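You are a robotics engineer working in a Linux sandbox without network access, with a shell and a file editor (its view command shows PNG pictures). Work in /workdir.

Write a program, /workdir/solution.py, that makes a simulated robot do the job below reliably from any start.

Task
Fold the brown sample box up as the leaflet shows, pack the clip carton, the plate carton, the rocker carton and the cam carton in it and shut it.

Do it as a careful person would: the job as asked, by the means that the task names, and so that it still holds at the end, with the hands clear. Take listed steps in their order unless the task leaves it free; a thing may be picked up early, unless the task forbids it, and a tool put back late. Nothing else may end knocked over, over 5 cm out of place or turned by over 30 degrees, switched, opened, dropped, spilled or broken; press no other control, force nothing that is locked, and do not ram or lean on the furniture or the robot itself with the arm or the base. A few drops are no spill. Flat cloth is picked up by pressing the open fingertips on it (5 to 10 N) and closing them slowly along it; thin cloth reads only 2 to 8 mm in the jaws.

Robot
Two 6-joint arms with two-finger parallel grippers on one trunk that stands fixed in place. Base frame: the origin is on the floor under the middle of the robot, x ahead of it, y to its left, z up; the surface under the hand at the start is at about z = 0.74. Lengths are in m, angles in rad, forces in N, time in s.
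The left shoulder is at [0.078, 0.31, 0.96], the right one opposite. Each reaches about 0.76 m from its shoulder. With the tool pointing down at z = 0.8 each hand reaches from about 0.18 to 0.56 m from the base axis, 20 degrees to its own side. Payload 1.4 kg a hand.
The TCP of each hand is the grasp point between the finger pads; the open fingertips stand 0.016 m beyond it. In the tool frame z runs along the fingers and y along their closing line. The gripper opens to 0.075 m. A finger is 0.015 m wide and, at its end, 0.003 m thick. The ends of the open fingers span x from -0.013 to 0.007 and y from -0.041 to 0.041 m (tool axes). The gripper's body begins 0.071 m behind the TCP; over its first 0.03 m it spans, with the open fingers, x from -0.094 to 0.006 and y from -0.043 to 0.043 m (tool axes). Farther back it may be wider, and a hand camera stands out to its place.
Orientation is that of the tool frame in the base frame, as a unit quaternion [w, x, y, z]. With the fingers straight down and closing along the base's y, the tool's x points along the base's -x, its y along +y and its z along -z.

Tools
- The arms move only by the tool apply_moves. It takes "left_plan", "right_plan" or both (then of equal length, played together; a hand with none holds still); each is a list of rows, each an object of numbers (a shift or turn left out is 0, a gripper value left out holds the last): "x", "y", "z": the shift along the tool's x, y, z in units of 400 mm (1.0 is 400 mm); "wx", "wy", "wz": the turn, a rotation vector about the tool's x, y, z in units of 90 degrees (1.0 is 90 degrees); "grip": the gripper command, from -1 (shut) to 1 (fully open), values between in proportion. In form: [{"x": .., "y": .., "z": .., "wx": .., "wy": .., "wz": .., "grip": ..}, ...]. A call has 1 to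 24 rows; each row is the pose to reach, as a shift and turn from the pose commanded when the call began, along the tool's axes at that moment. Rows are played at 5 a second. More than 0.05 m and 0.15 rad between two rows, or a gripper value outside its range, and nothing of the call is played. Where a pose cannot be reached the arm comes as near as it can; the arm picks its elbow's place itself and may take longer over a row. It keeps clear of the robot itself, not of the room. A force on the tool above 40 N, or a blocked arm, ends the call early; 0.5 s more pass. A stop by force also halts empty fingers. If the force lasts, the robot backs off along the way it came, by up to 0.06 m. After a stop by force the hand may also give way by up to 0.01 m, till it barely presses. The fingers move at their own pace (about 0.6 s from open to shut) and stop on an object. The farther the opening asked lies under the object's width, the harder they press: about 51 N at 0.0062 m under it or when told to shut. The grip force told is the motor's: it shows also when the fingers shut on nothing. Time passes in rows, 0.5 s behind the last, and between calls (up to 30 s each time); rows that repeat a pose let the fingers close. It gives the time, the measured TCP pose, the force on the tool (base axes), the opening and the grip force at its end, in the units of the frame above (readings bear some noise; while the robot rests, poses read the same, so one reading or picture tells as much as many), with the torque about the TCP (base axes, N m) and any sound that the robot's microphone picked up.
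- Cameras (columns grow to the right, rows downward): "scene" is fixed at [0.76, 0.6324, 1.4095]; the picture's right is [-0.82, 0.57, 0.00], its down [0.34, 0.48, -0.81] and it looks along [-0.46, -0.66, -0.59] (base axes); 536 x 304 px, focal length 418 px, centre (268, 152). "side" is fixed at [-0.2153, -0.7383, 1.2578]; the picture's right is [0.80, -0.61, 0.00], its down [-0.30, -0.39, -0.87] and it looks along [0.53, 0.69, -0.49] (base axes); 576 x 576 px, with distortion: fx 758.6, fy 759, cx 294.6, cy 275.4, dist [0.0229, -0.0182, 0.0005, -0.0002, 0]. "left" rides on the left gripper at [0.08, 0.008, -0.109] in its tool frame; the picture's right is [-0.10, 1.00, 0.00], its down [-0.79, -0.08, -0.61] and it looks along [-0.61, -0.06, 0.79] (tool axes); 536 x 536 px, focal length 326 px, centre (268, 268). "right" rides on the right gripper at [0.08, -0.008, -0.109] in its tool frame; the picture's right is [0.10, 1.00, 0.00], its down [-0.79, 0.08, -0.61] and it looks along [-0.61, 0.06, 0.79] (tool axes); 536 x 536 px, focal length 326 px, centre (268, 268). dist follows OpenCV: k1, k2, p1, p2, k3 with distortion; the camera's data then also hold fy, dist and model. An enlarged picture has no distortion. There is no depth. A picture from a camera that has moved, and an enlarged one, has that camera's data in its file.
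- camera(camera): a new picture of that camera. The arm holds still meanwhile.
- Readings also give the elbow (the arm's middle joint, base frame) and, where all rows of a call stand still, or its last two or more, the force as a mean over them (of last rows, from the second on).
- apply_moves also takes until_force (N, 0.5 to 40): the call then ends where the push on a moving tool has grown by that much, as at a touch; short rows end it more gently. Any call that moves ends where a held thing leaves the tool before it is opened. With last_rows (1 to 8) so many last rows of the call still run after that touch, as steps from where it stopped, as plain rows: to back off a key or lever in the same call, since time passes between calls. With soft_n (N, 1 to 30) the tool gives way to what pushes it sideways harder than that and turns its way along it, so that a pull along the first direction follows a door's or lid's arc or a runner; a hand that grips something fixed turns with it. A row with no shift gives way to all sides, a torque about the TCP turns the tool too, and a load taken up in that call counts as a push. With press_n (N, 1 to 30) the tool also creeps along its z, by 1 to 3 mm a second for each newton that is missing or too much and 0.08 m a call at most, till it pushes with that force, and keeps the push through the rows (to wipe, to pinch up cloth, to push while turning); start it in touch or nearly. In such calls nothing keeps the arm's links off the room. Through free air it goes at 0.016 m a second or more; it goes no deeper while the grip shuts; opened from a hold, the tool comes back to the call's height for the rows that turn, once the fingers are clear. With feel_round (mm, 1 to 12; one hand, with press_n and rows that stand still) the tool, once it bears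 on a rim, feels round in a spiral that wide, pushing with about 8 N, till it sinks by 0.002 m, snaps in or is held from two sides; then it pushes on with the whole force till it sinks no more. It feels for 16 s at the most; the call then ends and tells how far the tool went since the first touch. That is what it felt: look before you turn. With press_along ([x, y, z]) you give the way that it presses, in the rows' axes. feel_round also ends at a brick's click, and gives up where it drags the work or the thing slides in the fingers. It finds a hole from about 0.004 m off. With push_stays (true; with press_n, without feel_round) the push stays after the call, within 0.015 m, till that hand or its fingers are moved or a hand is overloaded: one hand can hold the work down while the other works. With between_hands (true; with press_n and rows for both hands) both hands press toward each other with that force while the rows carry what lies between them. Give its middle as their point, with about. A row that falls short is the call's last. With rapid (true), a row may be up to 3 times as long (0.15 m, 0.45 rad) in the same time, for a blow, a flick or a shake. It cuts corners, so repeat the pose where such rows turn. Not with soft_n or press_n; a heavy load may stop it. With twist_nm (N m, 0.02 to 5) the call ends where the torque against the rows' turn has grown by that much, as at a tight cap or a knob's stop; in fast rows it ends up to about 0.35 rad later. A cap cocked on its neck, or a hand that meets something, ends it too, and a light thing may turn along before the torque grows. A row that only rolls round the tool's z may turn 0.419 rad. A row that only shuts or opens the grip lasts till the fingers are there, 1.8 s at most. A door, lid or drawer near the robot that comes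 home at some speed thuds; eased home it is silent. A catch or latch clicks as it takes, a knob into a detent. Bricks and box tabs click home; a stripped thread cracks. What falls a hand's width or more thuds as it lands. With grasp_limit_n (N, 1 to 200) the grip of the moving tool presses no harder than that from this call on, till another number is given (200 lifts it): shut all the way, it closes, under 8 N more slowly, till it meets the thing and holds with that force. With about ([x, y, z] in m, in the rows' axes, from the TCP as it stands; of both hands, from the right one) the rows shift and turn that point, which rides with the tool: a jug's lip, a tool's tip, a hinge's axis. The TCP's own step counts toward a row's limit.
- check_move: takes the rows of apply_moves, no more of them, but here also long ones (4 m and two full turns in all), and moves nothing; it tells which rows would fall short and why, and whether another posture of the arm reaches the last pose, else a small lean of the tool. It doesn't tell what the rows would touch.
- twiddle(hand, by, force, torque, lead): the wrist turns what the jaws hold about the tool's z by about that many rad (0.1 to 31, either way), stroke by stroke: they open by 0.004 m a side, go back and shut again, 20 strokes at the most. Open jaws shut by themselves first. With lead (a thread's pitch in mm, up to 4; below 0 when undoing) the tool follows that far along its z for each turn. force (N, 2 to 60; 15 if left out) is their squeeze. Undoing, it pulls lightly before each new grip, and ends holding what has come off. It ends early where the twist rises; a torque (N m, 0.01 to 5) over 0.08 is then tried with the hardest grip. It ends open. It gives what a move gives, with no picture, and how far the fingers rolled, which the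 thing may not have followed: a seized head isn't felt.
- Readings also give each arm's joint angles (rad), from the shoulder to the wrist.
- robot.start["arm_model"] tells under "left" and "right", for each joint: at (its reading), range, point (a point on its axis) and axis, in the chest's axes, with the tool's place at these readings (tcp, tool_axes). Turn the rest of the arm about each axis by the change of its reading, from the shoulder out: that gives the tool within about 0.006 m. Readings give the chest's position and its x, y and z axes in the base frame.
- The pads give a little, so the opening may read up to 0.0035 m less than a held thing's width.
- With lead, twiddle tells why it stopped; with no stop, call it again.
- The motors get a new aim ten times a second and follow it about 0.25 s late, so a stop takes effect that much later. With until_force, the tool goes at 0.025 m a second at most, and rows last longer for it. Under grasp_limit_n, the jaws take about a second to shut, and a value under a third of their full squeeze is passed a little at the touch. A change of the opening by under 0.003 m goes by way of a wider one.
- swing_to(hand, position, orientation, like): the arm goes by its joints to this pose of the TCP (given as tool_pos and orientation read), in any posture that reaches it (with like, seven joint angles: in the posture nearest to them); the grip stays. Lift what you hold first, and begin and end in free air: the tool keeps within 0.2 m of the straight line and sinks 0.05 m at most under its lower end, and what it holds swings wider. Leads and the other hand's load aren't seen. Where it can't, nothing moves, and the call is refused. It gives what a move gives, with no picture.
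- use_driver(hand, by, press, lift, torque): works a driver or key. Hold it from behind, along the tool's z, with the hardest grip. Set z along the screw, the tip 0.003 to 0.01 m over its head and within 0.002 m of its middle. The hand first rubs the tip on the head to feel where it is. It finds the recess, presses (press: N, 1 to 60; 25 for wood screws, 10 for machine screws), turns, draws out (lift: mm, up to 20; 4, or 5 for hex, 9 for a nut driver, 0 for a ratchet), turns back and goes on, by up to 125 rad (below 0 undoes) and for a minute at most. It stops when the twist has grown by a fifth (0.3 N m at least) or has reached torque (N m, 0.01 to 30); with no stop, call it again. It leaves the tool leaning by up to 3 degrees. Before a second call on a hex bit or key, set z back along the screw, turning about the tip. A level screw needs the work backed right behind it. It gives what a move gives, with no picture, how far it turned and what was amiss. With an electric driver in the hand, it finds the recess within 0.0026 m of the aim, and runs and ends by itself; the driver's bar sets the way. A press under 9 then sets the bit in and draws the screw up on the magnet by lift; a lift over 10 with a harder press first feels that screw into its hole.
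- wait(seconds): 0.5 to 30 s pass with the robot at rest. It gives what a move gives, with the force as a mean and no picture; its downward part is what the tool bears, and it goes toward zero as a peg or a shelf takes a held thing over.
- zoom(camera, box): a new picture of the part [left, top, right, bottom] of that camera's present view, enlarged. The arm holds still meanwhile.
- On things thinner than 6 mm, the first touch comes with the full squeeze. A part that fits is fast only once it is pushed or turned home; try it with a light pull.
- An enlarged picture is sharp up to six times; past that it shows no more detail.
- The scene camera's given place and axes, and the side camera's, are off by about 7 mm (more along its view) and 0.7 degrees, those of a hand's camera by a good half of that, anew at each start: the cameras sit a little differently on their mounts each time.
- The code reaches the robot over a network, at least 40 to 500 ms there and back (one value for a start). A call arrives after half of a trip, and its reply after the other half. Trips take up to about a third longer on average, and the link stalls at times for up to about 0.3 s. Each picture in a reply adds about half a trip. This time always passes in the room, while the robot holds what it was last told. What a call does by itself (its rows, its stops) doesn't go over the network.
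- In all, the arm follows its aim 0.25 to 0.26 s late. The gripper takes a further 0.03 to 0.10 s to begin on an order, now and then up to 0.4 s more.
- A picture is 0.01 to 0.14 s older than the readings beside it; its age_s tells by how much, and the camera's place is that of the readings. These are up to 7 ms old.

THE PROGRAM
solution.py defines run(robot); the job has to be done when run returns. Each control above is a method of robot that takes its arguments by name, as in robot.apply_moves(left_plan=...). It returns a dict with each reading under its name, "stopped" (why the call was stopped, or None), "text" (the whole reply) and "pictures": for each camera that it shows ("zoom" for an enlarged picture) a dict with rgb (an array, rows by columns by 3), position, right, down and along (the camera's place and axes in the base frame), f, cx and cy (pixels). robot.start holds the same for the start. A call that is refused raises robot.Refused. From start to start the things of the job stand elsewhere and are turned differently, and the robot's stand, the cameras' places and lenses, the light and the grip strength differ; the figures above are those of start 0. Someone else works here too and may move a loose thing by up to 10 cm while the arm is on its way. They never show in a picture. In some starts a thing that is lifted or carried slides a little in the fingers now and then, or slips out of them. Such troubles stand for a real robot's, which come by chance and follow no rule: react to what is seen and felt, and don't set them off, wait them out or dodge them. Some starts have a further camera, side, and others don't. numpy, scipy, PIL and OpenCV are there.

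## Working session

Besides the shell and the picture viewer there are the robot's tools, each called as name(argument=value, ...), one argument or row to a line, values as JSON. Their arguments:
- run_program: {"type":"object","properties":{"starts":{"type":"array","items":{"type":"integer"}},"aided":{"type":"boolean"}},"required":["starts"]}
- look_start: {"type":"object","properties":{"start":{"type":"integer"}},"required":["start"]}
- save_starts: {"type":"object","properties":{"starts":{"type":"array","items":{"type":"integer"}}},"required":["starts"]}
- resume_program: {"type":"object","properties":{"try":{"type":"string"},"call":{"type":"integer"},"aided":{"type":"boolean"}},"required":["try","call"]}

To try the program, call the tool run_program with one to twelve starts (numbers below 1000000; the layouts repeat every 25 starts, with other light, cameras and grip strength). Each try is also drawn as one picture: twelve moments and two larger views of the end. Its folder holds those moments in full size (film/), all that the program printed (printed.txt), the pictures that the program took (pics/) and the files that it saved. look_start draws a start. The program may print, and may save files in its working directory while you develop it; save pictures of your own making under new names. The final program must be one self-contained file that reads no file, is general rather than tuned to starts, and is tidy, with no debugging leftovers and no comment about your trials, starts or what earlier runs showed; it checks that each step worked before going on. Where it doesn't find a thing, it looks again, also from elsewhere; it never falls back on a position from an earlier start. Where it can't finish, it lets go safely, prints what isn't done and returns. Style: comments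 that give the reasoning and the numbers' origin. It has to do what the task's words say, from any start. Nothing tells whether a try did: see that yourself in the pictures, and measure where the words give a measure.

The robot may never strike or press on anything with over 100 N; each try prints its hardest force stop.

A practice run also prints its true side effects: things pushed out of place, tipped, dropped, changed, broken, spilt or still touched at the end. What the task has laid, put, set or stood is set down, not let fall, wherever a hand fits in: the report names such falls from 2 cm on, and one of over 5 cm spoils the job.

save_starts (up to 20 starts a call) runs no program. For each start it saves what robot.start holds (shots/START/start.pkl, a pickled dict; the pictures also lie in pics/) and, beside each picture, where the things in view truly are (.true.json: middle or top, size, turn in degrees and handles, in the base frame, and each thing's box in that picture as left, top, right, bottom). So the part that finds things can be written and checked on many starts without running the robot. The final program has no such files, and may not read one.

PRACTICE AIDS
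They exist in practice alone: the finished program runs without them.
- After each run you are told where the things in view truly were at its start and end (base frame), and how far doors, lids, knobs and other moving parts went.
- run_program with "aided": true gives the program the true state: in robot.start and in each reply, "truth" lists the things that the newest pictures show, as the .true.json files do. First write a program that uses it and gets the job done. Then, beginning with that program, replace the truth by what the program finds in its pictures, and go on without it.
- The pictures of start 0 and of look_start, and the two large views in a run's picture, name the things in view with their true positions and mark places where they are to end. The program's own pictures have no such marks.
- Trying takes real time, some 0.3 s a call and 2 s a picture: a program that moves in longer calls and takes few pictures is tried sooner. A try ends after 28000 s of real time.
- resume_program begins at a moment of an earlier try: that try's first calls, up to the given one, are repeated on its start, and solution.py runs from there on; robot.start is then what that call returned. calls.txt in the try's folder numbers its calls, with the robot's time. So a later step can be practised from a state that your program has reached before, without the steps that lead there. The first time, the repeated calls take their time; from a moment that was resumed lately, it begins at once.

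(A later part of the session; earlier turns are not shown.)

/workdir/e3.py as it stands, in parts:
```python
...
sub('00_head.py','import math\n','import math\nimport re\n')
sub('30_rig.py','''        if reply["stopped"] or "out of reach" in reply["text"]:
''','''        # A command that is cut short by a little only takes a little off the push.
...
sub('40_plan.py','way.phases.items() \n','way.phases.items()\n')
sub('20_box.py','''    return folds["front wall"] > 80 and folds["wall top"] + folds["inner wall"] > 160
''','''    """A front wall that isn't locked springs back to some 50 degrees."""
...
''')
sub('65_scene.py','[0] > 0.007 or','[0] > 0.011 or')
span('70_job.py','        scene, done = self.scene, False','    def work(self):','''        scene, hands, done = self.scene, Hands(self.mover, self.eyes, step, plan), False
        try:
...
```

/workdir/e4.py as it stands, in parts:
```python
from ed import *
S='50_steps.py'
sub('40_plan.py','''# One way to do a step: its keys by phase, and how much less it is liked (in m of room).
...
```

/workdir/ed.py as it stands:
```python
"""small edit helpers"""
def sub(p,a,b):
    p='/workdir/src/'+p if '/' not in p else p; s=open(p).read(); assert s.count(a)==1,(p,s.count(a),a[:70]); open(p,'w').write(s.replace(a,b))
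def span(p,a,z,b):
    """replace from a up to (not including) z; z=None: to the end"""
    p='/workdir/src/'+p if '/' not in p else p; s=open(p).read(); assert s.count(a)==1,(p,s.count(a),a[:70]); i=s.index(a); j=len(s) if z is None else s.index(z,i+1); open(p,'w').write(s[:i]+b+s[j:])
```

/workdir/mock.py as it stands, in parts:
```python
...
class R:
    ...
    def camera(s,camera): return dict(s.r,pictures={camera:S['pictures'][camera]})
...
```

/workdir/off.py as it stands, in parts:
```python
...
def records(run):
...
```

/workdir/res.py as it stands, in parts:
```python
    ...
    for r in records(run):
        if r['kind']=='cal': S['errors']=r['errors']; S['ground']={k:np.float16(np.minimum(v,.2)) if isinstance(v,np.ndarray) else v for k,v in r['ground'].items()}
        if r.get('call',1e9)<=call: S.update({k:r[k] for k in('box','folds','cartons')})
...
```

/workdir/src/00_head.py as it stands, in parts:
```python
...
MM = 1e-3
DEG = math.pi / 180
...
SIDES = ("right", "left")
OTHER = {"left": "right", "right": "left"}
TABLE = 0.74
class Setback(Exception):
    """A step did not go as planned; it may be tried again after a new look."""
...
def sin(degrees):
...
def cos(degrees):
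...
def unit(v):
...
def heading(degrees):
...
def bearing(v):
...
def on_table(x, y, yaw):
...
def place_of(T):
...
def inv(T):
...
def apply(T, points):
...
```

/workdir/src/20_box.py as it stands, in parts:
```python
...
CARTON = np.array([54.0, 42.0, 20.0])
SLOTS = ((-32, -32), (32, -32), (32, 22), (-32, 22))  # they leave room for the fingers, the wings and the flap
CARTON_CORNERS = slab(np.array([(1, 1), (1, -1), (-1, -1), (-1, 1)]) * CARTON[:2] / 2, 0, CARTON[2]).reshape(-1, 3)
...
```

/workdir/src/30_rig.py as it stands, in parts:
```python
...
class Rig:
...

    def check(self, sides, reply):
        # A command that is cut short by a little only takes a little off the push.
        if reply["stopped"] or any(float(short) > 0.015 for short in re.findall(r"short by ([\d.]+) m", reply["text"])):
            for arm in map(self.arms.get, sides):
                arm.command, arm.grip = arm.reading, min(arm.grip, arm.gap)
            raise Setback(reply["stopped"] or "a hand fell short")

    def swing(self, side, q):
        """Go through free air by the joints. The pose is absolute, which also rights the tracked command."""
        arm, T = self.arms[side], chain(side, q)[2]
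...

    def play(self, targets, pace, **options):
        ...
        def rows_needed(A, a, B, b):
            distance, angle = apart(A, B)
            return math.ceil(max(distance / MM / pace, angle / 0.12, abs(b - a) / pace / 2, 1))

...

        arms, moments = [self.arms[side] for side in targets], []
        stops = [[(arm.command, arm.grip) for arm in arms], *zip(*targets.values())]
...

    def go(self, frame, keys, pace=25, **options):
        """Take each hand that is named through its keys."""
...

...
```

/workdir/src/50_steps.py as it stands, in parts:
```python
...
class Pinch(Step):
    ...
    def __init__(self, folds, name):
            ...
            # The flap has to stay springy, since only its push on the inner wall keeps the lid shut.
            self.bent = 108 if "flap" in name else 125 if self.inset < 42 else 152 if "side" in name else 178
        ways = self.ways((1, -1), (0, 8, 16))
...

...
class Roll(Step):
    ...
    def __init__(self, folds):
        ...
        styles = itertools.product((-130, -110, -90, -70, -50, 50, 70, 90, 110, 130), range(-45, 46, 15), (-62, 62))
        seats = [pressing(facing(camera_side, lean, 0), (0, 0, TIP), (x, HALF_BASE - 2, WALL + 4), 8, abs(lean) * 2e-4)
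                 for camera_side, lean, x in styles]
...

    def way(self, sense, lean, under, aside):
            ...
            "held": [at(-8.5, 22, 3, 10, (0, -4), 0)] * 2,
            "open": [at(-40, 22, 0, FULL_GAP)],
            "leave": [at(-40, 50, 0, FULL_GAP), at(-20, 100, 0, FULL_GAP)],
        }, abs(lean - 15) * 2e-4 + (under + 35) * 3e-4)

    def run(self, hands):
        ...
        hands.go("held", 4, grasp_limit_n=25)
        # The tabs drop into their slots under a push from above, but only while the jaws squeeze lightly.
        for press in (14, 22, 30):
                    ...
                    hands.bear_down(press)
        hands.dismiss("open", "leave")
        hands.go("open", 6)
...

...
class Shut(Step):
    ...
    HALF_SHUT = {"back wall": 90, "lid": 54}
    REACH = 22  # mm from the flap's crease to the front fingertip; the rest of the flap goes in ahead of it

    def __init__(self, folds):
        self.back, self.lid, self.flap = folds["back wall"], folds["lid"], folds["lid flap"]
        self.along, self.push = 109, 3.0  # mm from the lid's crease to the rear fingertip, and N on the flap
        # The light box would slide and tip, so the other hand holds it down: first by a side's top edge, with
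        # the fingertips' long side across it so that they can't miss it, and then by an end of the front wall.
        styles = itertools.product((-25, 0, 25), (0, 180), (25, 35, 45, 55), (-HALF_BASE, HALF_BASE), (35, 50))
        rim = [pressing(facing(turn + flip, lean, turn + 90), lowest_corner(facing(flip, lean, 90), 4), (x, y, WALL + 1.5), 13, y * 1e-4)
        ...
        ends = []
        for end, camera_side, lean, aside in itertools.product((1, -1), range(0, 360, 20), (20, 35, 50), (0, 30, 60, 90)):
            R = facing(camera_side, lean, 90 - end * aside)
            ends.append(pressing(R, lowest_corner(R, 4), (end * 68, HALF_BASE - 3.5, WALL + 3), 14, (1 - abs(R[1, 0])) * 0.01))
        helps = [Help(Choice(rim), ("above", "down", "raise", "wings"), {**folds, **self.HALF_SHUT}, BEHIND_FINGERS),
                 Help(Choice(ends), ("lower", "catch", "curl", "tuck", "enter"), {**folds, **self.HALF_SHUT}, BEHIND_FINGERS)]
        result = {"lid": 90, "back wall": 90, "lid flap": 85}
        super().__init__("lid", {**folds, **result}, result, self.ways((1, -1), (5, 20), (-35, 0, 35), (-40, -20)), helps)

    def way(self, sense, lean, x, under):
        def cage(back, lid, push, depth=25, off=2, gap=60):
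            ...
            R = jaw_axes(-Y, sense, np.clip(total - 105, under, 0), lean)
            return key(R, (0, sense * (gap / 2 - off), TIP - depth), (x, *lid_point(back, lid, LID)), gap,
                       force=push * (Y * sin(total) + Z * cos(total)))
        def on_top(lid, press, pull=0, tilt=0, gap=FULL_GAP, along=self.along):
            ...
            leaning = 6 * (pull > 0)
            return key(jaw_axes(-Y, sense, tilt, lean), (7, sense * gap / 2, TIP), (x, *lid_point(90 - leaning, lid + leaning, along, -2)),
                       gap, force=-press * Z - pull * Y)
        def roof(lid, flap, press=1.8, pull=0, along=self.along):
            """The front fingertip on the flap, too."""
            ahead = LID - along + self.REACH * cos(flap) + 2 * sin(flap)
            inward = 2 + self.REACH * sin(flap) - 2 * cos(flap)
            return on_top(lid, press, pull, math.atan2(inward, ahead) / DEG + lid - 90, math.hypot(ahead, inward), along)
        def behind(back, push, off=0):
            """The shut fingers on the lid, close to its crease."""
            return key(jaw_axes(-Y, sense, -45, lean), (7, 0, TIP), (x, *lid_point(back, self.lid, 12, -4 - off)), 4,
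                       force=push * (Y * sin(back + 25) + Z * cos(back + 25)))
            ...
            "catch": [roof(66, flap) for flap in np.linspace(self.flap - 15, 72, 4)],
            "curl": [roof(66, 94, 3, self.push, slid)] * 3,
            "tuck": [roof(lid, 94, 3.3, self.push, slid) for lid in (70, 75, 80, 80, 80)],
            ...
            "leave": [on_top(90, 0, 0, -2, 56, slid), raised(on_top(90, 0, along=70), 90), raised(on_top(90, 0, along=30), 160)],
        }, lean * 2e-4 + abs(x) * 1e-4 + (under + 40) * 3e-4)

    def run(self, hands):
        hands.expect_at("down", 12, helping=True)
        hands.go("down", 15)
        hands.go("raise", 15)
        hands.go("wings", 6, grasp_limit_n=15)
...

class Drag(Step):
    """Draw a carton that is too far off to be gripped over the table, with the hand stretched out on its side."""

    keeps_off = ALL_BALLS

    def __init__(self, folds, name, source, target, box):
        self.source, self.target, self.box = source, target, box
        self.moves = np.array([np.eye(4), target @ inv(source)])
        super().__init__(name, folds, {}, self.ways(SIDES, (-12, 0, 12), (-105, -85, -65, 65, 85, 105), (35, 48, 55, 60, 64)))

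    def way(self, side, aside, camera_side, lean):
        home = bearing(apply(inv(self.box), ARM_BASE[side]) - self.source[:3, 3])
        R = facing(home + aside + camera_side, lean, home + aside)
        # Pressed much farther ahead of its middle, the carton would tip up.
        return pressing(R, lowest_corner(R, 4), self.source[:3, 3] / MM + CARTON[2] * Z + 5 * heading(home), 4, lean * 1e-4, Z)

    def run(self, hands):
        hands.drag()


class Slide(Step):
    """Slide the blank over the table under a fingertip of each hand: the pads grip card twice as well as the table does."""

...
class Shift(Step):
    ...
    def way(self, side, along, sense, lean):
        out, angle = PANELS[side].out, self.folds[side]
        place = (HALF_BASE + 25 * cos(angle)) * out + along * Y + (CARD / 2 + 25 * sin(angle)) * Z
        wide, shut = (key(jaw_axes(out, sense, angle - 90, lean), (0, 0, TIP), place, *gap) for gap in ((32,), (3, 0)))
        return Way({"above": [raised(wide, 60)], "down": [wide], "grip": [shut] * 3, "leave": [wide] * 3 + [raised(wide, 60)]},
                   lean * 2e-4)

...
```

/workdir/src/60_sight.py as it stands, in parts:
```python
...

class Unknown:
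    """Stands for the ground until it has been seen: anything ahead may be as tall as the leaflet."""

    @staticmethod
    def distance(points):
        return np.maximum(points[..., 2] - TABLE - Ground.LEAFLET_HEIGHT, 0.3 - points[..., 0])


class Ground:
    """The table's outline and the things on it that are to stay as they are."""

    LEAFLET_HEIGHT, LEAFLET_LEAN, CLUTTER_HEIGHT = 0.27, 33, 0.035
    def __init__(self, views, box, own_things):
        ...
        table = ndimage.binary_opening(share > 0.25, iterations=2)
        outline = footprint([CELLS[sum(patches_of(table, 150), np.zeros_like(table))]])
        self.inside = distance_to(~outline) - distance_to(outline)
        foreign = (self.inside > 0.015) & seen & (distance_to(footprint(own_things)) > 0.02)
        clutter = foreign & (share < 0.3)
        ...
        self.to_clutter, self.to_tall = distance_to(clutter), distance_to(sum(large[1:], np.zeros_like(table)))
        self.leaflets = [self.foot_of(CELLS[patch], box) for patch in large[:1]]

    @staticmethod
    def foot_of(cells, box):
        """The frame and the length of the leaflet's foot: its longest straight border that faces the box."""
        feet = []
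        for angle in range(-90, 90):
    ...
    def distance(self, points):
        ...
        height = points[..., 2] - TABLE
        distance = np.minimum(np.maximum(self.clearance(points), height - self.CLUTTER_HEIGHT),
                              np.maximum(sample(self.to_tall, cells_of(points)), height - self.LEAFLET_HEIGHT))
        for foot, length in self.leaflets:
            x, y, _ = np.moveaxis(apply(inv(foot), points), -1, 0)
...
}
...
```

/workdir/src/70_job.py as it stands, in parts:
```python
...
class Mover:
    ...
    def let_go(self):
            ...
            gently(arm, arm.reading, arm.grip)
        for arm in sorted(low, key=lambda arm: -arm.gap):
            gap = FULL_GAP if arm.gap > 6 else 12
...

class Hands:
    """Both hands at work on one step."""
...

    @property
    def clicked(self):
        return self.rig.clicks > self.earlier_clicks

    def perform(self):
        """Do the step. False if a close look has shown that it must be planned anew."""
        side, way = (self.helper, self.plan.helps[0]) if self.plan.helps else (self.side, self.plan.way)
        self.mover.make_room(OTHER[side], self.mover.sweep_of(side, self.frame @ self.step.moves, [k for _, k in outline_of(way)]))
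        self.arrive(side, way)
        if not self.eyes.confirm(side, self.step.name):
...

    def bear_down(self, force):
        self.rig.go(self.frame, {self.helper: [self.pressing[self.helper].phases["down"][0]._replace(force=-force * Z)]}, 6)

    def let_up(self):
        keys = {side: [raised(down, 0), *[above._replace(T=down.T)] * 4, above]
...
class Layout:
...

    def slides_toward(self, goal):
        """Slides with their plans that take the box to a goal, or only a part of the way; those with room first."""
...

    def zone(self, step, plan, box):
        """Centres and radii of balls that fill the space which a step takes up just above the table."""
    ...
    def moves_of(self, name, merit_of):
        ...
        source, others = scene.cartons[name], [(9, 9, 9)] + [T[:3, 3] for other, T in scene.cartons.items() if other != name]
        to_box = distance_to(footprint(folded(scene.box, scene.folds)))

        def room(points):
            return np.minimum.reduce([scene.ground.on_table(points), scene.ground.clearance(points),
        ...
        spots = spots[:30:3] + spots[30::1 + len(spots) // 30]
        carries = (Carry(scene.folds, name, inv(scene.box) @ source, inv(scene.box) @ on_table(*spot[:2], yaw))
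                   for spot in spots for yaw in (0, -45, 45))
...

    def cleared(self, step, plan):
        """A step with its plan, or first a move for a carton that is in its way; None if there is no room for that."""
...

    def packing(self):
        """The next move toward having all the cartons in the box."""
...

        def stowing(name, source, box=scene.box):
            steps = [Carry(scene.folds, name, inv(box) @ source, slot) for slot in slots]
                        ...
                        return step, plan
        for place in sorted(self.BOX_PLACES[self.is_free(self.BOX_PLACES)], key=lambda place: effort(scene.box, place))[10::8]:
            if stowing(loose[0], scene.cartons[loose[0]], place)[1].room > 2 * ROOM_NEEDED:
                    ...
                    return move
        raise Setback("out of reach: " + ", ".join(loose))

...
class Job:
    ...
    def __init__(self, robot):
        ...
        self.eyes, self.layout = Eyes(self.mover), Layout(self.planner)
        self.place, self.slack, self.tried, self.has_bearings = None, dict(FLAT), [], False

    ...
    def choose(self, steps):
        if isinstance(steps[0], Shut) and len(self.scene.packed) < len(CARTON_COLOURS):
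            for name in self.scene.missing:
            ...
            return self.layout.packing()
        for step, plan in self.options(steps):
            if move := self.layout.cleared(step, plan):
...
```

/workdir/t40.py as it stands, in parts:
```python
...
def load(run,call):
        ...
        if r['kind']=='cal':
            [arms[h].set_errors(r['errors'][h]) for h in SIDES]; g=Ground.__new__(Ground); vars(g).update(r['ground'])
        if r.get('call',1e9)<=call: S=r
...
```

```bash
cd /workdir && python3 lg.py '068_start1[23][91]' 'Shut' | cut -c1-170; cat t42.py
```

```text
===== runs/068_start129
#887 Shut lid r18 cam 173 lean 28>-137 x21 | cam -155 lean 55>115 x-81 cam -113 lean 50>120 x-73 
    down: err 1,1,2 gap 75/75 sq 0 F -1,-1,1 
    raise: err 3,5,0 gap 75/75 sq 0 F 3,1,1 
    wings: err 0,4,-2 gap 75/75 sq 0 F -1,-5,0 {lid: 61, Rside: 89, Rlid wing: 92, Llid wing: 90, inner wall: 101, wall top: 78, front wall: 90, lid flap: 65} 
        b 90 T 151 f 65 edge 79,94 end 49,115 tips 22,101 97,102 tilt -1
    lower: err 1,-3,4 gap 75/75 sq 0 F 3,3,4 
  SETBACK lower the fingers did not get to their place (down)
    look 2: [0.0, 0.0] [1.1 1.4 0.1] [(34, (0.8)), (45, (0.9)), (51, (0.7))]
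    look 3: [0.0, 0.0, 0.06] [0.8 0.9 0.1] [(34, (0.6)), (45, (0.6)), (51, (0.7))]
  => 400,-91,-27 {front wall: 92, back wall: 45, lid: 34, lid flap: 51, Lback ear: 92}
#914 Shut lid r20 cam 166 lean 48>-117 x36 | cam -155 lean 55>115 x-81 cam -113 lean 50>120 x-73 
    down: err 1,-1,2 gap 4/4 sq 0 F 0,0,1 
    raise: err -1,2,2 gap 4/4 sq 0 F -1,-2,2 
    wings: err -3,-1,-3 gap 74/75 sq 0 F 0,-2,-1 {lid: 58, Lside: 89, lid flap: 52} box 6,6,6
        b 90 T 148 f 52 edge 80,110 end 45,122 tips 7,100 64,148 tilt -38
    lower: err -2,1,-1 gap 74/75 sq 0 F -1,-2,0 
  SETBACK lower the fingers did not get to their place (down)
    look 2: [0.0, 0.07] [0.8 1  0.1] [(37, (1.1)), (42, (1.0)), (57, (1.0))]
  => 409,-86,-21 {front wall: 95, back wall: 42, lid: 37, lid flap: 57, Rlid wing: 88} TRUE {front wall: 90, lid flap: 52}
#941 Shut lid r20 cam 166 lean 48>-117 x36 | cam -155 lean 55>115 x-81 cam -113 lean 50>120 x-73 
    down: err 0,-1,2 gap 4/4 sq 0 F 0,-1,2 
    raise: err -3,1,0 gap 4/4 sq 0 F -1,-2,0 
    wings: err -4,-3,-5 gap 75/75 sq 0 F -3,-1,1 {} box 3,6,6
        b 90 T 148 f 52 edge 80,109 end 46,121 tips 6,98 63,146 tilt -38
    lower: err -3,0,1 gap 75/75 sq 0 F 1,0,2 
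  SETBACK lower the fingers did not get to their place (down)
    look 2: [0.01, 0.06] [1  1.2 0.1] [(36, (1.2)), (45, (1.1)), (53, (0.9))]
  => 418,-76,-13 {front wall: 92, back wall: 45, lid flap: 53, Lback ear: 95, Llid wing: 93}
GAVE UP too many (Shut, lid)
===== runs/068_start131
#813 Shut lid r11 cam 167 lean 44>-120 x21 | cam 180 lean 55>90 x76 cam -113 lean 50>120 x-73 
    down: err 1,0,2 gap 75/75 sq 0 F 4,-2,-1 
    raise: err 0,6,1 gap 75/75 sq 1 F -2,-3,0 
    wings: err 0,6,-1 gap 74/75 sq 0 F 0,-2,2 {front wall: 90, wall top: 73, inner wall: 105, Rlid wing: 92, lid flap: 49, lid: 59, Llid wing: 90} box 2,3,0
        b 90 T 150 f 49 edge 82,107 end 47,119 tips 20,102 94,104 tilt -2
    lower: err 0,1,-4 gap 74/75 sq 0 F 3,4,1 
  NOTE heard: click, click
    catch: err -2,4,-2 gap 49/44 sq 0 F -3,-5,-1 {wall top: 80, inner wall: 98, lid flap: 57, lid: 71} box 2,3,0
        b 86 T 157 f 57 edge 82,82 end 51,103 tips 25,93 74,89 tilt 5
    curl: err -1,-2,-5 gap 45/45 sq 1 F 0,3,2 {lid flap: 75, lid: 75} box -4,-3,-4
        b 85 T 160 f 75 edge 75,65 end 54,95 tips 18,86 62,80 tilt 7
  NOTE Rhand out of reach, approached as far as the arm can: row 6 (row 6: joint 4 at its end (1 is at the shoulder); short by 0.004 m and 0.035 rad)
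    tuck: err 0,-5,8 gap 45/45 sq 2 F 3,6,6 {lid: 80} box -8,-5,-7
        b 86 T 166 f 75 edge 76,50 end 58,82 tips 27,74 69,58 tilt 18
    enter: err 0,-3,1 gap 56/56 sq 0 F 3,4,3 {lid flap: 48, lid: 86} box -8,-5,-7
        b 86 T 173 f 48 edge 90,41 end 63,65 tips 31,60 86,69 tilt -11
    home: err -3,-8,3 gap 56/56 sq 0 F -1,-2,4 {lid flap: 26} box -8,-6,-7
        b 90 T 177 f 26 edge 99,40 end 66,54 tips 32,51 88,54 tilt -5
    leave: err -2,-5,-2 gap 75/75 sq 0 F -2,-4,-4 {lid flap: 38, lid: 53} box -8,-6,-7
        b 52 T 105 f 38 edge -37,197 end -67,175 tips -40,206 34,208 tilt -4
    look 2: [0.0, 0.0] [1.2 1.6 0.2] [(56, (1.3)), (49, (1.3)), (43, (2.0))]
    look 3: [0.0, 0.0, 0.01] [0.9 1.1 0.2] [(57, (0.9)), (48, (0.8)), (42, (1.5))]
  => 346,-33,-16 {front wall: 95, back wall: 48, lid: 57, lid flap: 42, Rside: 92} TRUE {front wall: 89, lid: 53, Lback ear: 88}
#850 Shut lid r8 cam 166 lean 48>-117 x36 | cam 180 lean 55>90 x76 cam -113 lean 50>120 x-73 
    down: err 0,0,2 gap 4/4 sq 0 F 0,-2,2 
    raise: err -2,2,2 gap 4/4 sq 0 F -1,-2,1 
    wings: err -4,0,-3 gap 72/75 sq 0 F -2,-2,0 {lid: 68} box 4,0,0
        b 84 T 151 f 38 edge 80,109 end 44,115 tips 18,101 73,147 tilt -40
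    lower: err -3,-1,-3 gap 72/75 sq 0 F 0,-3,-1 
  SETBACK lower the fingers did not get to their place (down)
    look 2: [0.0, 0.02] [0.9 1.3 0.1] [(55, (1.0)), (46, (1.0)), (37, (1.8))]
    look 3: [0.0, 0.02, 0.0] [0.7 0.9 0.1] [(57, (0.6)), (44, (0.6)), (35, (1.4))]
  => 349,-32,-16 {back wall: 44, lid flap: 35} TRUE {front wall: 89, lid: 51}
#891 Shut lid r15 cam 166 lean 48>-117 x36 | cam 180 lean 55>90 x76 cam -113 lean 50>120 x-73 
    down: err 0,0,2 gap 4/4 sq 0 F 0,-1,0 
    raise: err -2,3,2 gap 4/4 sq 1 F -1,-2,2 
    wings: err -4,0,-3 gap 73/75 sq 0 F 1,0,2 {} 
        b 84 T 152 f 38 edge 80,108 end 44,114 tips 17,100 73,147 tilt -40
    lower: err -3,0,-3 gap 73/75 sq 0 F -1,-3,-1 
    catch: err -2,2,-3 gap 52/49 sq 0 F -4,-6,0 {Rside: 91, lid flap: 47, lid: 74} 
        b 85 T 159 f 47 edge 86,81 end 53,97 tips 22,89 74,88 tilt 1
    curl: err -3,-5,-5 gap 50/50 sq 0 F 0,3,1 {lid flap: 52, lid: 80} box -1,-3,-4
        b 86 T 166 f 52 edge 87,59 end 59,82 tips 9,84 59,79 tilt 5
    tuck: err -2,-6,5 gap 50/50 sq 0 F -3,-1,3 {lid flap: 29, lid: 89} box -2,-3,-4
        b 87 T 176 f 29 edge 97,40 end 64,55 tips 15,71 63,54 tilt 18
    enter: err -2,-1,-5 gap 56/56 sq 0 F 1,4,2 {lid flap: 33} box -2,-3,-4
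        b 87 T 176 f 33 edge 96,39 end 64,57 tips 22,54 77,61 tilt -8
    home: err -3,-5,2 gap 56/56 sq 0 F -1,-2,6 {lid flap: 24} box -2,-3,-4
        b 88 T 177 f 24 edge 99,41 end 65,54 tips 24,50 79,52 tilt -3
    leave: err 1,1,-3 gap 75/75 sq 0 F 2,3,0 {lid flap: 40, lid: 54} box -2,-4,-4
        b 53 T 107 f 40 edge -31,194 end -62,174 tips -39,205 35,204 tilt -1
    look 2: [0.0, 0.0] [1.1 1.1 0.2] [(60, (0.9)), (47, (0.9)), (38, (1.1))]
  => 354,-40,-16 {back wall: 47, lid: 60, Lside: 92, Llid wing: 92} TRUE {front wall: 89, back wall: 52, lid: 54}
GAVE UP too many (Shut, lid)
"""places where Shut can be planned"""
from t40 import *
run,call=sys.argv[1].split(':'); P=load(run,int(call)); step=next_fold(P.scene.folds,dict.fromkeys(FLAT,3)); L=Layout(P)
print('here',place_of(P.scene.box).round(2))
places=L.BOX_PLACES[L.is_free(L.BOX_PLACES)]; H=step.helps; out=[]
for B in places[::3]:
    r=[]
    for hs in ([],H[:1],H):
        step.helps=hs; p=P.plan(step,B); r.append(round(p.room/MM))
        if p.room<0: break
    if r[0]>6: out.append((place_of(B).round(2),r+[-1]*(3-len(r)),p))
print(len(places[::3]),[sum(o[1][i]>t for o in out) for t in (6,12) for i in range(3)])
for o in sorted(out,key=lambda o:-o[1][2])[:8]: print(o[0],o[1],end=' '); show(step,o[2])
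```

```bash
cd /workdir && cat > e_tmp.py <<'E'
from ed import *
# wall and outline
span('60_sight.py','class Unknown:','class Ground:','''class Unknown:
    """Stands for the ground until it has been seen: anything ahead may be as tall as the leaflet,
    and a wall may stand just beyond the hands' working range."""

    @staticmethod
    def distance(points):
        x, y, z = np.moveaxis(points, -1, 0)
        return np.minimum(np.maximum(z - TABLE - Ground.LEAFLET_HEIGHT, 0.3 - x), 0.68 - np.hypot(x, y))


''')
sub('60_sight.py','''"""The table's outline and the things on it that are to stay as they are."""''','''"""The table's outline, the things on it that are to stay as they are, and the wall behind it."""''')
sub('60_sight.py','''        outline = footprint([CELLS[sum(patches_of(table, 150), np.zeros_like(table))]])
''','''        own = distance_to(footprint(own_things)) <= 0.02
        outline = footprint([CELLS[table & max(patches_of(table | own, 1), key=np.count_nonzero)]])
''')
sub('60_sight.py','seen & (distance_to(footprint(own_things)) > 0.02)','seen & ~own')
sub('60_sight.py','''for patch in large[:1]]
''','''for patch in large[:1]]
        # The wall runs along that edge of the table which lies behind the leaflet.
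        behind = bearing(self.leaflets[0][0][:, 0]) if large else 0
        self.to_wall = heading(behind + wrap(cv2.minAreaRect(np.float32(CELLS[outline]))[2] - behind, 90))
        self.wall = (CELLS[outline] @ self.to_wall[:2]).max()
''')
sub('60_sight.py','''        distance = np.minimum(np.maximum(self.clearance(points), height - self.CLUTTER_HEIGHT),
                              np.maximum(sample(self.to_tall, cells_of(points)), height - self.LEAFLET_HEIGHT))
''','''        distance = np.minimum.reduce([np.maximum(self.clearance(points), height - self.CLUTTER_HEIGHT),
                                      np.maximum(sample(self.to_tall, cells_of(points)), height - self.LEAFLET_HEIGHT),
                                      self.wall - 0.01 - points @ self.to_wall])
''')
# rows that end a call early
span('30_rig.py','    def check(self, sides, reply):','    def swing(','''    def check(self, sides, reply):
        """Give up after a stop, unless card has only slid between the jaws, or a push was cut short by a little."""
        if reply["stopped"] or any(float(short) > 0.015 for short in re.findall(r"short by ([\\d.]+) m", reply["text"])):
            for arm in map(self.arms.get, sides):
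                arm.command, arm.grip = arm.reading, min(arm.grip, arm.gap)
            if "left the tool" not in reply["text"]:
                raise Setback(reply["stopped"] or "a hand fell short")

''')
span('30_rig.py','        arms, moments = [self.arms[side] for side in targets], []','    def go(self, frame','''        def paced(stops):
            for before, after in zip(stops, stops[1:]):
                legs = [(*a, *b) for a, b in zip(before, after)]
                n = max(rows_needed(*leg) for leg in legs)
                yield from ([(blend(A, B, i / n), a + (b - a) * i / n) for A, a, B, b in legs] for i in range(1, n + 1))

        arms, ahead = [self.arms[side] for side in targets], list(zip(*targets.values()))
        while ahead:
            ahead = list(paced([[(arm.command, arm.grip) for arm in arms], *ahead]))
            plans = {arm.side + "_plan": [row(arm, *stop) for stop in track] for arm, track in zip(arms, zip(*ahead[:24]))}
            reply = self.call("apply_moves", **plans, **options)
            # A reply that names a row has ended there.
            played = min(map(int, re.findall(r"\\brow (\\d+)", reply["text"])), default=24)
            for arm, stop in zip(arms, ahead[:played][-1]):
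                arm.command, arm.grip = stop
            del ahead[:played]
            self.check(targets, reply)

''')
sub('30_rig.py','return math.ceil(max(distance / MM / pace, angle / 0.12, abs(b - a) / pace / 2, 1))','return math.ceil(max(distance / MM / pace, angle / 0.12, abs(b - a) / pace / 2, 1) - 0.001)')
E
python3 e_tmp.py; grep -B3 -A28 "meet the other arm" runs/061_start102/texts.txt | grep -E "^[0-9]+ |tool_pos|reach" | head -30;  python3 tr.py 068_start131 520 526 right | cut -c1-140
```

```text
right hand out of reach, approached as far as the arm can: row 15 (row 15: the arm would meet the other arm; short by 0.006 m and 0.017 rad)
449 apply_moves time: 902.4
left_tool_pos: [0.3686, -0.0478, 0.7643]
right_tool_pos: [0.4876, -0.048, 0.7981]
450 apply_moves time: 903.5
left_tool_pos: [0.3686, -0.0477, 0.7642]
left hand out of reach, approached as far as the arm can: row 1 (row 1: the arm would meet the other arm; short by 0.007 m and 0.035 rad)
right_tool_pos: [0.4876, -0.048, 0.7981]
451 apply_moves time: 905.9
left_tool_pos: [0.3658, -0.0421, 0.7648]
right_tool_pos: [0.4866, -0.0485, 0.7971]
left hand out of reach, approached as far as the arm can: row 1 (row 1: the arm would meet the other arm; short by 0.01 m and 0.0 rad)
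right_tool_pos: [0.4864, -0.0482, 0.7971]
453 apply_moves time: 908.1
left_tool_pos: [0.3658, -0.0421, 0.7649]
left hand out of reach, approached as far as the arm can: row 1 (row 1: the arm would meet the other arm; short by 0.011 m and 0.0 rad)
right_tool_pos: [0.4865, -0.0482, 0.797]
454 apply_moves time: 909.1
left_tool_pos: [0.3658, -0.0422, 0.7649]
left hand out of reach, approached as far as the arm can: row 1 (row 1: the arm would meet the other arm; short by 0.011 m and 0.0 rad)
right_tool_pos: [0.4865, -0.0482, 0.797]
455 apply_moves time: 910.4
left_tool_pos: [0.3659, -0.0422, 0.7649]
right_tool_pos: [0.4877, -0.0475, 0.797]
520 apply r [-69 71 42] g4 sq0 F[ 1 2 18]
521 apply r [-63 74 47] g5 sq0 F[0 1 1]
522 apply r [-63 75 47] g5 sq0 F[0 0 2]
523 apply r [-64 75 47] g5 sq0 F[-1 1 2]
524 apply r [-63 74 47] g5 sq0 F[-1 0 2]
525 apply r [-62 76 48] g12 sq0 F[-1 0 2]
526 apply r [-69 70 80] g12 sq0 F[-1 -3 -1]
```

```bash
cd /workdir && cat > e_tmp.py <<'E'
from ed import *
span('30_rig.py','    def check(self, sides, reply):','    def swing(','''    def check(self, sides, reply, patient=False):
        """Give up after a stop, unless card has only slid between the jaws."""
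        if reply["stopped"]:
            for arm in map(self.arms.get, sides):
                arm.command, arm.grip = arm.reading, min(arm.grip, arm.gap)
            if not (patient and "left the tool" in reply["text"]):
                raise Setback(reply["stopped"])

''')
span('30_rig.py','        arms, ahead = [self.arms[side]','    def go(self, frame','''        arms, ahead, stops = [self.arms[side] for side in targets], list(zip(*targets.values())), 0
        while ahead:
            now = [(arm.command, arm.grip) for arm in arms]
            ahead = list(paced([now, *ahead]))
            plans = {arm.side + "_plan": [row(arm, *aim) for aim in track] for arm, track in zip(arms, zip(*ahead[:24]))}
            reply = self.call("apply_moves", **plans, **options)
            # A call whose reply names a row has ended before that row.
            played = min(map(int, re.findall(r"\\brow (\\d+)", reply["text"])), default=25) - 1
            for arm, aim in zip(arms, [now, *ahead[:played]][-1]):
                arm.command, arm.grip = aim
            stops += bool(reply["stopped"])
            self.check(targets, reply, stops < 4)
            if "short by" in reply["text"]:
                # A command that is cut short by a little only takes a little off the push.
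                if max(apart(arm.command, T)[0] for arm, (T, _) in zip(arms, ahead[-1])) < 0.02:
                    return
                raise Setback("a hand fell short")
            del ahead[:played]

''')
sub('30_rig.py','''        def paced(stops):
            for before, after in zip(stops, stops[1:]):''','''        def paced(moments):
            for before, after in zip(moments, moments[1:]):''')
span('70_job.py','        for arm in sorted(low, key=lambda arm: -arm.gap):','class Hands:','''        # One arm may bar the other's way up, so each gets several turns.
        for arm in sorted(low, key=lambda arm: -arm.gap) * 3:
            if arm.pose[2, 3] < TABLE + 0.1:
                gap = FULL_GAP if arm.gap > 6 and arm.grip != 12 else 12
                gently(arm, arm.command, gap)
                gently(arm, pose(p=Z * (TABLE + 0.125 - arm.pose[2, 3])) @ arm.command, gap)


''')
# Roll seating
sub('50_steps.py','(x, HALF_BASE - 2, WALL + 4), 8, abs(lean) * 2e-4)','(x, HALF_BASE - 2, WALL + 4), 30, abs(lean) * 2e-4)')
sub('50_steps.py','''            "open": [at(-40, 22, 0, FULL_GAP)],
''','''            "eased": [at(-13.5, 22, 3, 15)] * 2,
            "open": [at(-40, 22, 0, FULL_GAP)],
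''')
span('50_steps.py','        # The tabs drop into their slots under a push from above','        hands.dismiss("open", "leave")','''        # The tabs only click into their slots under a hard push from above, and while the jaws squeeze lightly.
        for phase, squeeze in (("held", 9), ("held", 5), ("held", 16), ("eased", 9), ("held", 7), ("eased", 9)):
            if not hands.clicked:
                hands.let_up()
                hands.go(phase, 4, grasp_limit_n=squeeze)
                hands.press(1)
''')
span('70_job.py','    def bear_down(self','    def let_up(','')
# Shut
sub('50_steps.py','''    REACH = 22  # mm from the flap's crease to the front fingertip; the rest of the flap goes in ahead of it
''','')
sub('50_steps.py','''        self.along, self.push = 109, 3.0  # mm from the lid's crease to the rear fingertip, and N on the flap
''','''        self.along, self.push = 109, 3.0  # mm from the lid's crease to the rear fingertip, and N on the flap
        # From the flap's crease to the front fingertip, which slides up a flat flap; the rest goes in ahead of it.
        self.reach = 22 + 0.6 * np.clip(56 - self.flap, 0, 15)
''')
sub('50_steps.py','''self.REACH * cos(flap) + 2 * sin(flap)
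            inward = 2 + self.REACH * sin(flap)''','''self.reach * cos(flap) + 2 * sin(flap)
            inward = 2 + self.reach * sin(flap)''')
span('50_steps.py','        for end, camera_side, lean, aside in itertools.product((1, -1)','        helps = [Help(Choice(rim)','''        for x, camera_side, lean, aside in itertools.product((-68, -60, 60, 68), range(0, 360, 20), (20, 35, 50), (0, 30, 60, 90)):
            R = facing(camera_side, lean, 90 - math.copysign(aside, x))
            ends.append(pressing(R, lowest_corner(R, 4), (x, HALF_BASE - 3.5, WALL + 3), 20, (1 - abs(R[1, 0])) * 0.01 + abs(x) * 5e-4))
''')
sub('50_steps.py','self.ways((1, -1), (5, 20), (-35, 0, 35), (-40, -20)), helps)','self.ways((1, -1), (5, 20, 30), (-40, -20)), helps)')
sub('50_steps.py','def way(self, sense, lean, x, under):','def way(self, sense, lean, under):')
sub('50_steps.py','(x, *lid_point(back, lid, LID))','(0, *lid_point(back, lid, LID))')
sub('50_steps.py','(x, *lid_point(90 - leaning','(0, *lid_point(90 - leaning')
sub('50_steps.py','(x, *lid_point(back, self.lid','(0, *lid_point(back, self.lid')
sub('50_steps.py','lean * 2e-4 + abs(x) * 1e-4 + (under + 40) * 3e-4','lean * 2e-4 + (under + 40) * 3e-4')
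sub('50_steps.py','[roof(66, 94, 3, self.push, slid)] * 3','[roof(66, 94, 2.5, self.push, slid)] * 3')
sub('50_steps.py','''        hands.expect_at("down", 12, helping=True)
        hands.go("catch", 6)
        self.insist(hands, "curl", lambda ahead, high: ahead > 5)''','''        hands.expect_at("down", 24, helping=True)
        hands.go("catch", 6)
        self.insist(hands, "curl", lambda ahead, high: ahead > 3)''')
sub('50_steps.py','self.bent = 108 if','self.bent = 105 if')
# Shift
span('50_steps.py','''        out, angle = PANELS[side].out, self.folds[side]''','        return Way({"above": [raised(wide, 60)], "down": [wide], "grip"','''        out, angle = PANELS[side].out, self.folds[side]
        up, opening = (31, 24) if is_locked(self.folds) else (25, 32)  # the inner finger has to miss any cartons
        place = (HALF_BASE + up * cos(angle)) * out + along * Y + (CARD / 2 + up * sin(angle)) * Z
        wide, shut = (key(jaw_axes(out, sense, angle - 90, lean), (0, 0, TIP), place, *gap) for gap in ((opening,), (3, 0)))
''')
sub('20_box.py','SLOTS = ((-32, -32), (32, -32), (32, 22), (-32, 22))','SLOTS = ((-32, -33), (32, -33), (32, 25), (-32, 25))')
E
python3 e_tmp.py; python3 tr.py 068_start129 896 904 left | cut -c1-140; python3 tr.py 068_start131 822 836 left | cut -c1-140;  python3 tr.py 068_start131 858 868 left | cut -c1-140
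```

```text
896 apply l [-76 37 43] g4 sq0 F[ 0 0 11]
897 apply l [-76 37 43] g4 sq0 F[ 0 0 11]
899 apply l [-76 37 43] g3 sq0 F[ 0 1 11]
900 apply l [-87 58 83] g4 sq0 F[ 3 1 -2]
901 swing l [-79 89 91] g4 sq0 F[ 2 2 -1]
902 apply l [-70 68 64] g4 sq0 F[-1 0 3]
903 apply l [-71 74 41] g4 sq0 F[ 0 1 12]
904 apply l [-70 73 45] g4 sq0 F[2 2 0]
822 apply l [77 52 43] g3 sq0 F[-1 0 13]
823 apply l [77 52 43] g3 sq0 F[-2 1 12]
825 apply l [77 51 43] g3 sq0 F[-1 0 12]
826 apply l [76 76 80] g4 sq0 F[ 0 0 -1]
827 swing l [ 22 267 289] g4 sq0 F[3 0 1]
828 swing l [-76 91 92] g4 sq0 F[1 1 2]
829 apply l [-68 69 65] g4 sq0 F[0 2 0]
830 apply l [-71 73 44] g3 sq0 F[-1 0 11]
831 apply l [-71 73 44] g3 sq0 F[ 0 0 12] heard: click, click
833 apply l [-71 73 44] g3 sq0 F[ 1 -1 10]
835 apply l [-71 73 44] g3 sq0 F[ 0 -1 12]
858 apply l [77 52 43] g3 sq0 F[ 0 0 12]
859 apply l [77 52 43] g3 sq0 F[ 0 0 12]
860 apply l [77 52 43] g3 sq0 F[ 1 0 12]
862 apply l [77 52 43] g3 sq0 F[ 1 1 11]
863 apply l [75 75 81] g4 sq0 F[ 0 -1 -1]
864 swing l [-78 91 91] g4 sq0 F[ 2 0 -1]
865 apply l [-69 68 65] g4 sq0 F[-1 0 2]
866 apply l [-74 73 43] g4 sq0 F[-1 1 14]
867 apply l [-72 71 47] g4 sq0 F[1 0 0]
868 apply l [-72 71 48] g12 sq0 F[0 0 1]
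```

```bash
cd /workdir && cat > e_tmp.py <<'E'
from ed import *
span('70_job.py','        for arm in sorted(low, key=lambda arm: -arm.gap) * 3:','class Hands:','''        for arm, gap in [(arm, FULL_GAP if arm.gap > 6 else 12) for arm in sorted(low, key=lambda arm: -arm.gap)] * 3:
            if arm.pose[2, 3] < TABLE + 0.1:
                gently(arm, arm.command, gap)
                gently(arm, pose(p=Z * (TABLE + 0.125 - arm.pose[2, 3])) @ arm.command, gap)


''')
sub('50_steps.py','hands.expect_at("down", 24, helping=True)','hands.expect_at("down", 28, helping=True)')
sub('50_steps.py','hands.expect_at("down", 12, helping=True)','hands.expect_at("down", 22, helping=True)')
span('50_steps.py','class Drag(Step):','class Slide(Step):','''class Drag(Step):
    """Draw a carton along under a fingertip: inside the box, or with the hand stretched out if it is too far off to be gripped."""

    keeps_off = BEHIND_FINGERS

    def __init__(self, folds, name, source, spot, box):
        self.source, self.target, self.box = source, pose(source[:3, :3], (*spot[:2], source[2, 3])), box
        self.moves, self.top = np.array([np.eye(4), self.target @ inv(source)]), source[:3, 3] / MM + CARTON[2] * Z
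        far = self.ways(SIDES, (-12, 0, 12), (-105, -85, -65, 65, 85, 105), (35, 48, 55, 60, 64))
        super().__init__(name, folds, {}, pins((tuple(self.top),), 4, (18,)) if abs(self.top).max() < HALF_BASE else far)

    def way(self, side, aside, camera_side, lean):
        home = bearing(apply(inv(self.box), ARM_BASE[side]) - self.source[:3, 3])
        R = facing(home + aside + camera_side, lean, home + aside)
        # Pressed much farther ahead of its middle, the carton would tip up.
        return pressing(R, lowest_corner(R, 4), self.top + 5 * heading(home), 4, lean * 1e-4, Z)

    def run(self, hands):
        hands.drag()


''')
sub('50_steps.py','''too far off to be gripped."""

    keeps_off = BEHIND_FINGERS''','''too far off to be gripped."""

    keeps_off = ALL_BALLS''')
span('70_job.py','    def slides_toward(self, goal):','    def zone(','''    def planned(self, steps):
        """Those of some steps that can be done, with their plans; the tight ones last."""
        tight = []
        for step in steps:
            plan = self.planner.plan(step, self.scene.box)
            if plan.room > ROOM_NEEDED:
                yield step, plan
            elif plan.room > 0:
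                tight.append((step, plan))
        yield from tight

    def slides_toward(self, goal):
        """Slides with their plans that take the box to a goal, or only a part of the way."""
        folds, move = self.scene.folds, inv(self.scene.box) @ goal
        kinds = [Shift] * bool(max(folds["left side"], folds["right side"]) > Shift.STANDING) + [Slide] * (not is_locked(folds))
        return self.planned(kind(folds, blend(np.eye(4), move, part)) for kind in kinds for part in (1, 0.7, 0.5, 0.35, 0.2))

''')
span('70_job.py','        carries = (Carry(scene.folds, name, inv(scene.box) @ source','    def cleared(','''        targets = (inv(scene.box) @ on_table(*spot[:2], yaw) for spot in spots for yaw in (0, -45, 45))
        carries = (Carry(scene.folds, name, here, target) for target in targets if grip_room(target) > 2 * ROOM_NEEDED)
        drags = (Drag(scene.folds, name, here, apply(inv(scene.box), spot), scene.box)
                 for spot in sorted(spots, key=lambda spot: np.linalg.norm(spot - source[:3, 3]) + 3 * max(reach(spot), 0.48))
                 if reach(spot) < reach(source[:3, 3]) - 0.03 and room(np.linspace(source[:3, 3], spot, 12)[3:]).min() > 0.025)
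        return self.planned(itertools.chain(carries if grip_room(here) > 0 else (), drags))

''')
sub('70_job.py','''        to_box = distance_to(footprint(folded(scene.box, scene.folds)))

''','''        here, to_box = inv(scene.box) @ source, distance_to(footprint(folded(scene.box, scene.folds)))

        def grip_room(carton):
            return self.planner.plan(Carry(scene.folds, name, carton, carton), scene.box).room

''')
span('70_job.py','    def packing(self):','        def stowing(','''    def tidying(self, name):
        """A move that takes a carton in the box to its slot, if it lies well off that and there is one."""
        scene, carton = self.scene, self.scene.packed[name]
        slot = scene.slots[name]
        if abs(wrap(place_of(carton)[2], 180)) > 15:
            return next(self.planned([Carry(scene.folds, name, carton, slot)]), None)
        if abs(carton - slot)[:2, 3].max() > 0.007:
            return next(self.planned([Drag(scene.folds, name, carton, slot[:3, 3], scene.box)]), None)

    def packing(self):
        """The next move toward having all the cartons in the box."""
        scene, packed = self.scene, self.scene.packed
        slots = [slot for name, slot in scene.slots.items() if name not in packed]

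''')
span('70_job.py','        for place in sorted(self.BOX_PLACES[self.is_free(self.BOX_PLACES)], key=lambda place: effort','        raise Setback("out of reach','''        places = sorted(self.BOX_PLACES[self.is_free(self.BOX_PLACES)], key=lambda place: effort(scene.box, place))[10::8]
        for least, place in itertools.product((2 * ROOM_NEEDED, ROOM_NEEDED / 2), places):
            if stowing(loose[0], scene.cartons[loose[0]], place)[1].room > least:
                for move in filter(None, itertools.starmap(self.cleared, self.slides_toward(place))):
                    return move
''')
sub('65_scene.py','''    @property
    def missing(self):''','''    @property
    def slots(self):
        """A place in the box for each carton, so that those which are packed lie nearest to theirs."""
        packed, slots = self.packed, [pose(p=np.array((*slot, CARD)) * MM) for slot in SLOTS]
        return min((dict(zip(CARTON_COLOURS, order)) for order in itertools.permutations(slots)),
                   key=lambda places: sum(apart(places[name], carton)[0] for name, carton in packed.items()))

    @property
    def missing(self):''')
span('70_job.py','        if isinstance(steps[0], Shut) and len(','        for step, plan in self.options(steps):','''        if isinstance(steps[0], Shut):
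            for name in self.scene.packed:
                if self.tidied.count(name) < 4 and (move := self.layout.tidying(name)):
                    self.tidied.append(name)
                    return move
            for name in self.scene.missing:
                self.eyes.search_for(name)
            if len(self.scene.packed) < len(CARTON_COLOURS):
                return self.layout.packing()
''')
sub('70_job.py','self.place, self.slack, self.tried, self.has_bearings = None, dict(FLAT), [], False','self.place, self.slack, self.tried, self.tidied, self.has_bearings = None, dict(FLAT), [], [], False')
E
python3 e_tmp.py
cat >> off.py <<'E'
def views_of(run,upto=10**9,first=0):
    for r in records(run):
        if r['kind']=='start': arms={h:Arm(h,r['start']) for h in SIDES}
        if r['kind']=='cal': [arms[h].set_errors(r['errors'][h]) for h in SIDES]; cal=r; break
    V=[]
    for r in records(run):
        if r['kind']=='cal' and upto is None: break
        if r['kind']=='shot' and r['call']>=first:
            if upto and r['call']>upto: break
            for h,a in arms.items(): a.q,a.gap=r['read'][h]; a.reading=chain(h,a.q)[2]
            v=View(arms[r['cam']],arms[OTHER[r['cam']]],r['pic']); v.rgb=r['pic']['rgb']; v.r=r; V.append(v)
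    return arms,V,cal
def ground_of(run):
    arms,V,cal=views_of(run,None)
    return Ground(V,cal['box'],folded(cal['box'],FLAT)+[apply(c,1.4*CARTON_CORNERS) for c in cal['cartons'].values()])
E
python3 - <<'E'
import re
s=open('/workdir/t40.py').read(); s=s.replace("g=Ground.__new__(Ground); vars(g).update(r['ground'])","g=Ground.__new__(Ground); vars(g).update(r['ground'] if 'wall' in r['ground'] else vars(ground_of(run)))"); open('/workdir/t40.py','w').write(s)
s=open('/workdir/res.py').read(); s=s.replace("for k,v in r['ground'].items()}","for k,v in (r['ground'] if 'wall' in r['ground'] else vars(ground_of(run))).items()}").replace("isinstance(v,np.ndarray) else v for k,v in (r","isinstance(v,np.ndarray) and v.ndim==2 else v for k,v in (r"); open('/workdir/res.py','w').write(s)
E
python3 t44.py 068_start125:100 068_start128:800 068_start137:100 068_start131:100
```

```text
068_start125:100 153 
068_start128:800 442 
068_start137:100 385 
068_start131:100 384 
```

View /workdir/v/m.png

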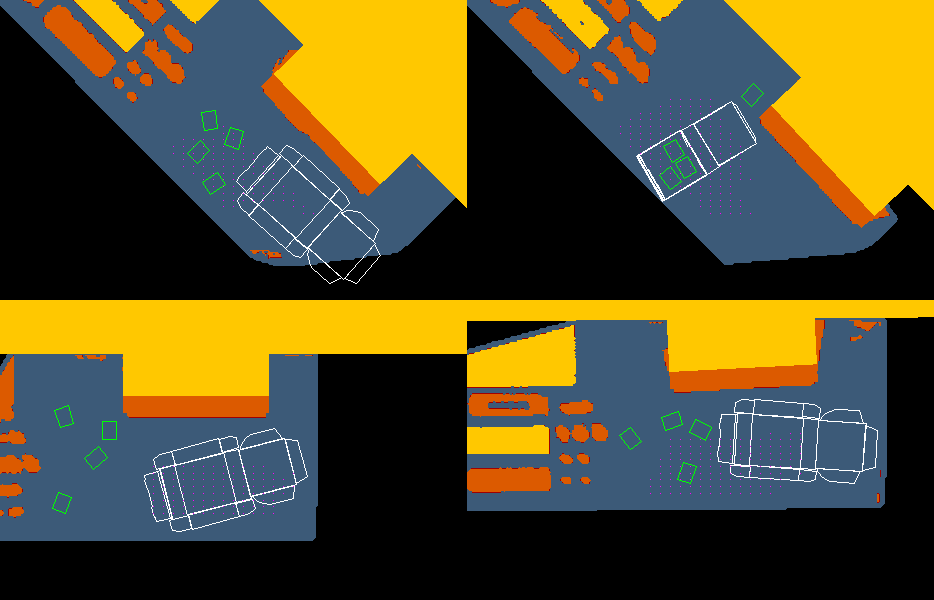

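```bash
cd /workdir && cat > t49.py <<'E'
"""packed cartons: fit against truth"""
from off import *
E=[]
for run,first in (('068_start131',755),('068_start129',770),('068_start126',640),('068_start128',730)):
    arms,V,cal=views_of(run,first+130,first)
    for v in V:
        T=v.r['truth']; B=on_table(*T['']['centre'][:2],T['']['yaw']-180); o=[]
        if v.r['folds']['back wall']>30: continue
        for n in CARTON_COLOURS:
            L=inv(B)@on_table(*T[n]['centre'][:2],T[n]['yaw'])
            if abs(L[:2,3]).max()<.07 and T[n]['centre'][2]<.76 and v.r['tag']==n and v.r['read'][v.r['cam']][1]>0:
                f=FIND(v,n,v.r['box']@L,v.r['box']) if 'FIND' in globals() else find_carton([v],n,v.r['box']@L)
                el=math.asin(unit(v.camera[:3,3]-(v.r['box']@L)[:3,3])[2])/DEG
                if f is None: o.append(f'{n[:4]} el{el:.0f} none'); continue
                e=(place_of(inv(v.r['box'])@f)-place_of(L))*(1e3,1e3,1); e[2]=wrap(e[2],90); E.append(e)
                o.append(f'{n[:4]} el{el:.0f} true {(L[:2,3]/MM).round()} err {e.round()}')
        if o: print(run[-3:],v.r['call'],*o)
print(np.sqrt(np.square(E).mean(0)))
E
python3 t49.py
```

```text
131 768 cam  el69 true [28. 18.] err [ 3.  2. -0.]
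131 780 plat el51 true [-34.  19.] err [19. -0.  4.]
131 795 clip el60 true [ 24. -35.] err [ 5. -0. -1.]
131 811 rock el51 none
131 813 rock el66 true [-39. -34.] err [-3.  3. -1.]
129 784 cam  el63 true [ 28. -29.] err [ 3.  2. -2.]
129 800 rock el46 none
129 802 rock el59 true [-32. -32.] err [ 3. -4. -1.]
129 821 plat el68 true [-35.  23.] err [-2. -1.  0.]
129 875 clip el63 true [33. 22.] err [-1.  3.  2.]
126 650 clip el74 true [26. 25.] err [ 1. -0.  0.]
126 668 cam  el64 true [ 26. -33.] err [ 5.  4. -1.]
126 687 plat el70 none
126 690 plat el55 none
126 692 plat el58 true [-34. -36.] err [5. 2. 0.]
128 745 clip el58 true [-29. -29.] err [ 2. -3.  2.]
128 760 plat el66 true [ 36. -30.] err [-2.  2.  4.]
128 774 rock el67 true [-30.  26.] err [-2. -2.  3.]
128 777 rock el64 true [-30.  26.] err [-2. -3.  2.]
128 780 rock el76 true [-30.  26.] err [-6.  1.  2.]
128 783 rock el65 true [-30.  26.] err [-0. -1.  0.]
128 786 rock el75 true [-30.  26.] err [-3.  2.  3.]
128 788 rock el87 true [-30.  26.] err [-7.  1.  1.]
128 791 rock el65 true [-30.  26.] err [-3. -1. -0.]
128 793 rock el65 true [-30.  26.] err [ 1. -1. -0.]
128 796 rock el75 true [-30.  26.] err [-3.  0. -0.]
128 799 rock el65 true [-30.  26.] err [-1. -0.  0.]
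128 802 rock el75 true [-30.  26.] err [-4.  2.  2.]
[5.06  2.177 1.793]
```

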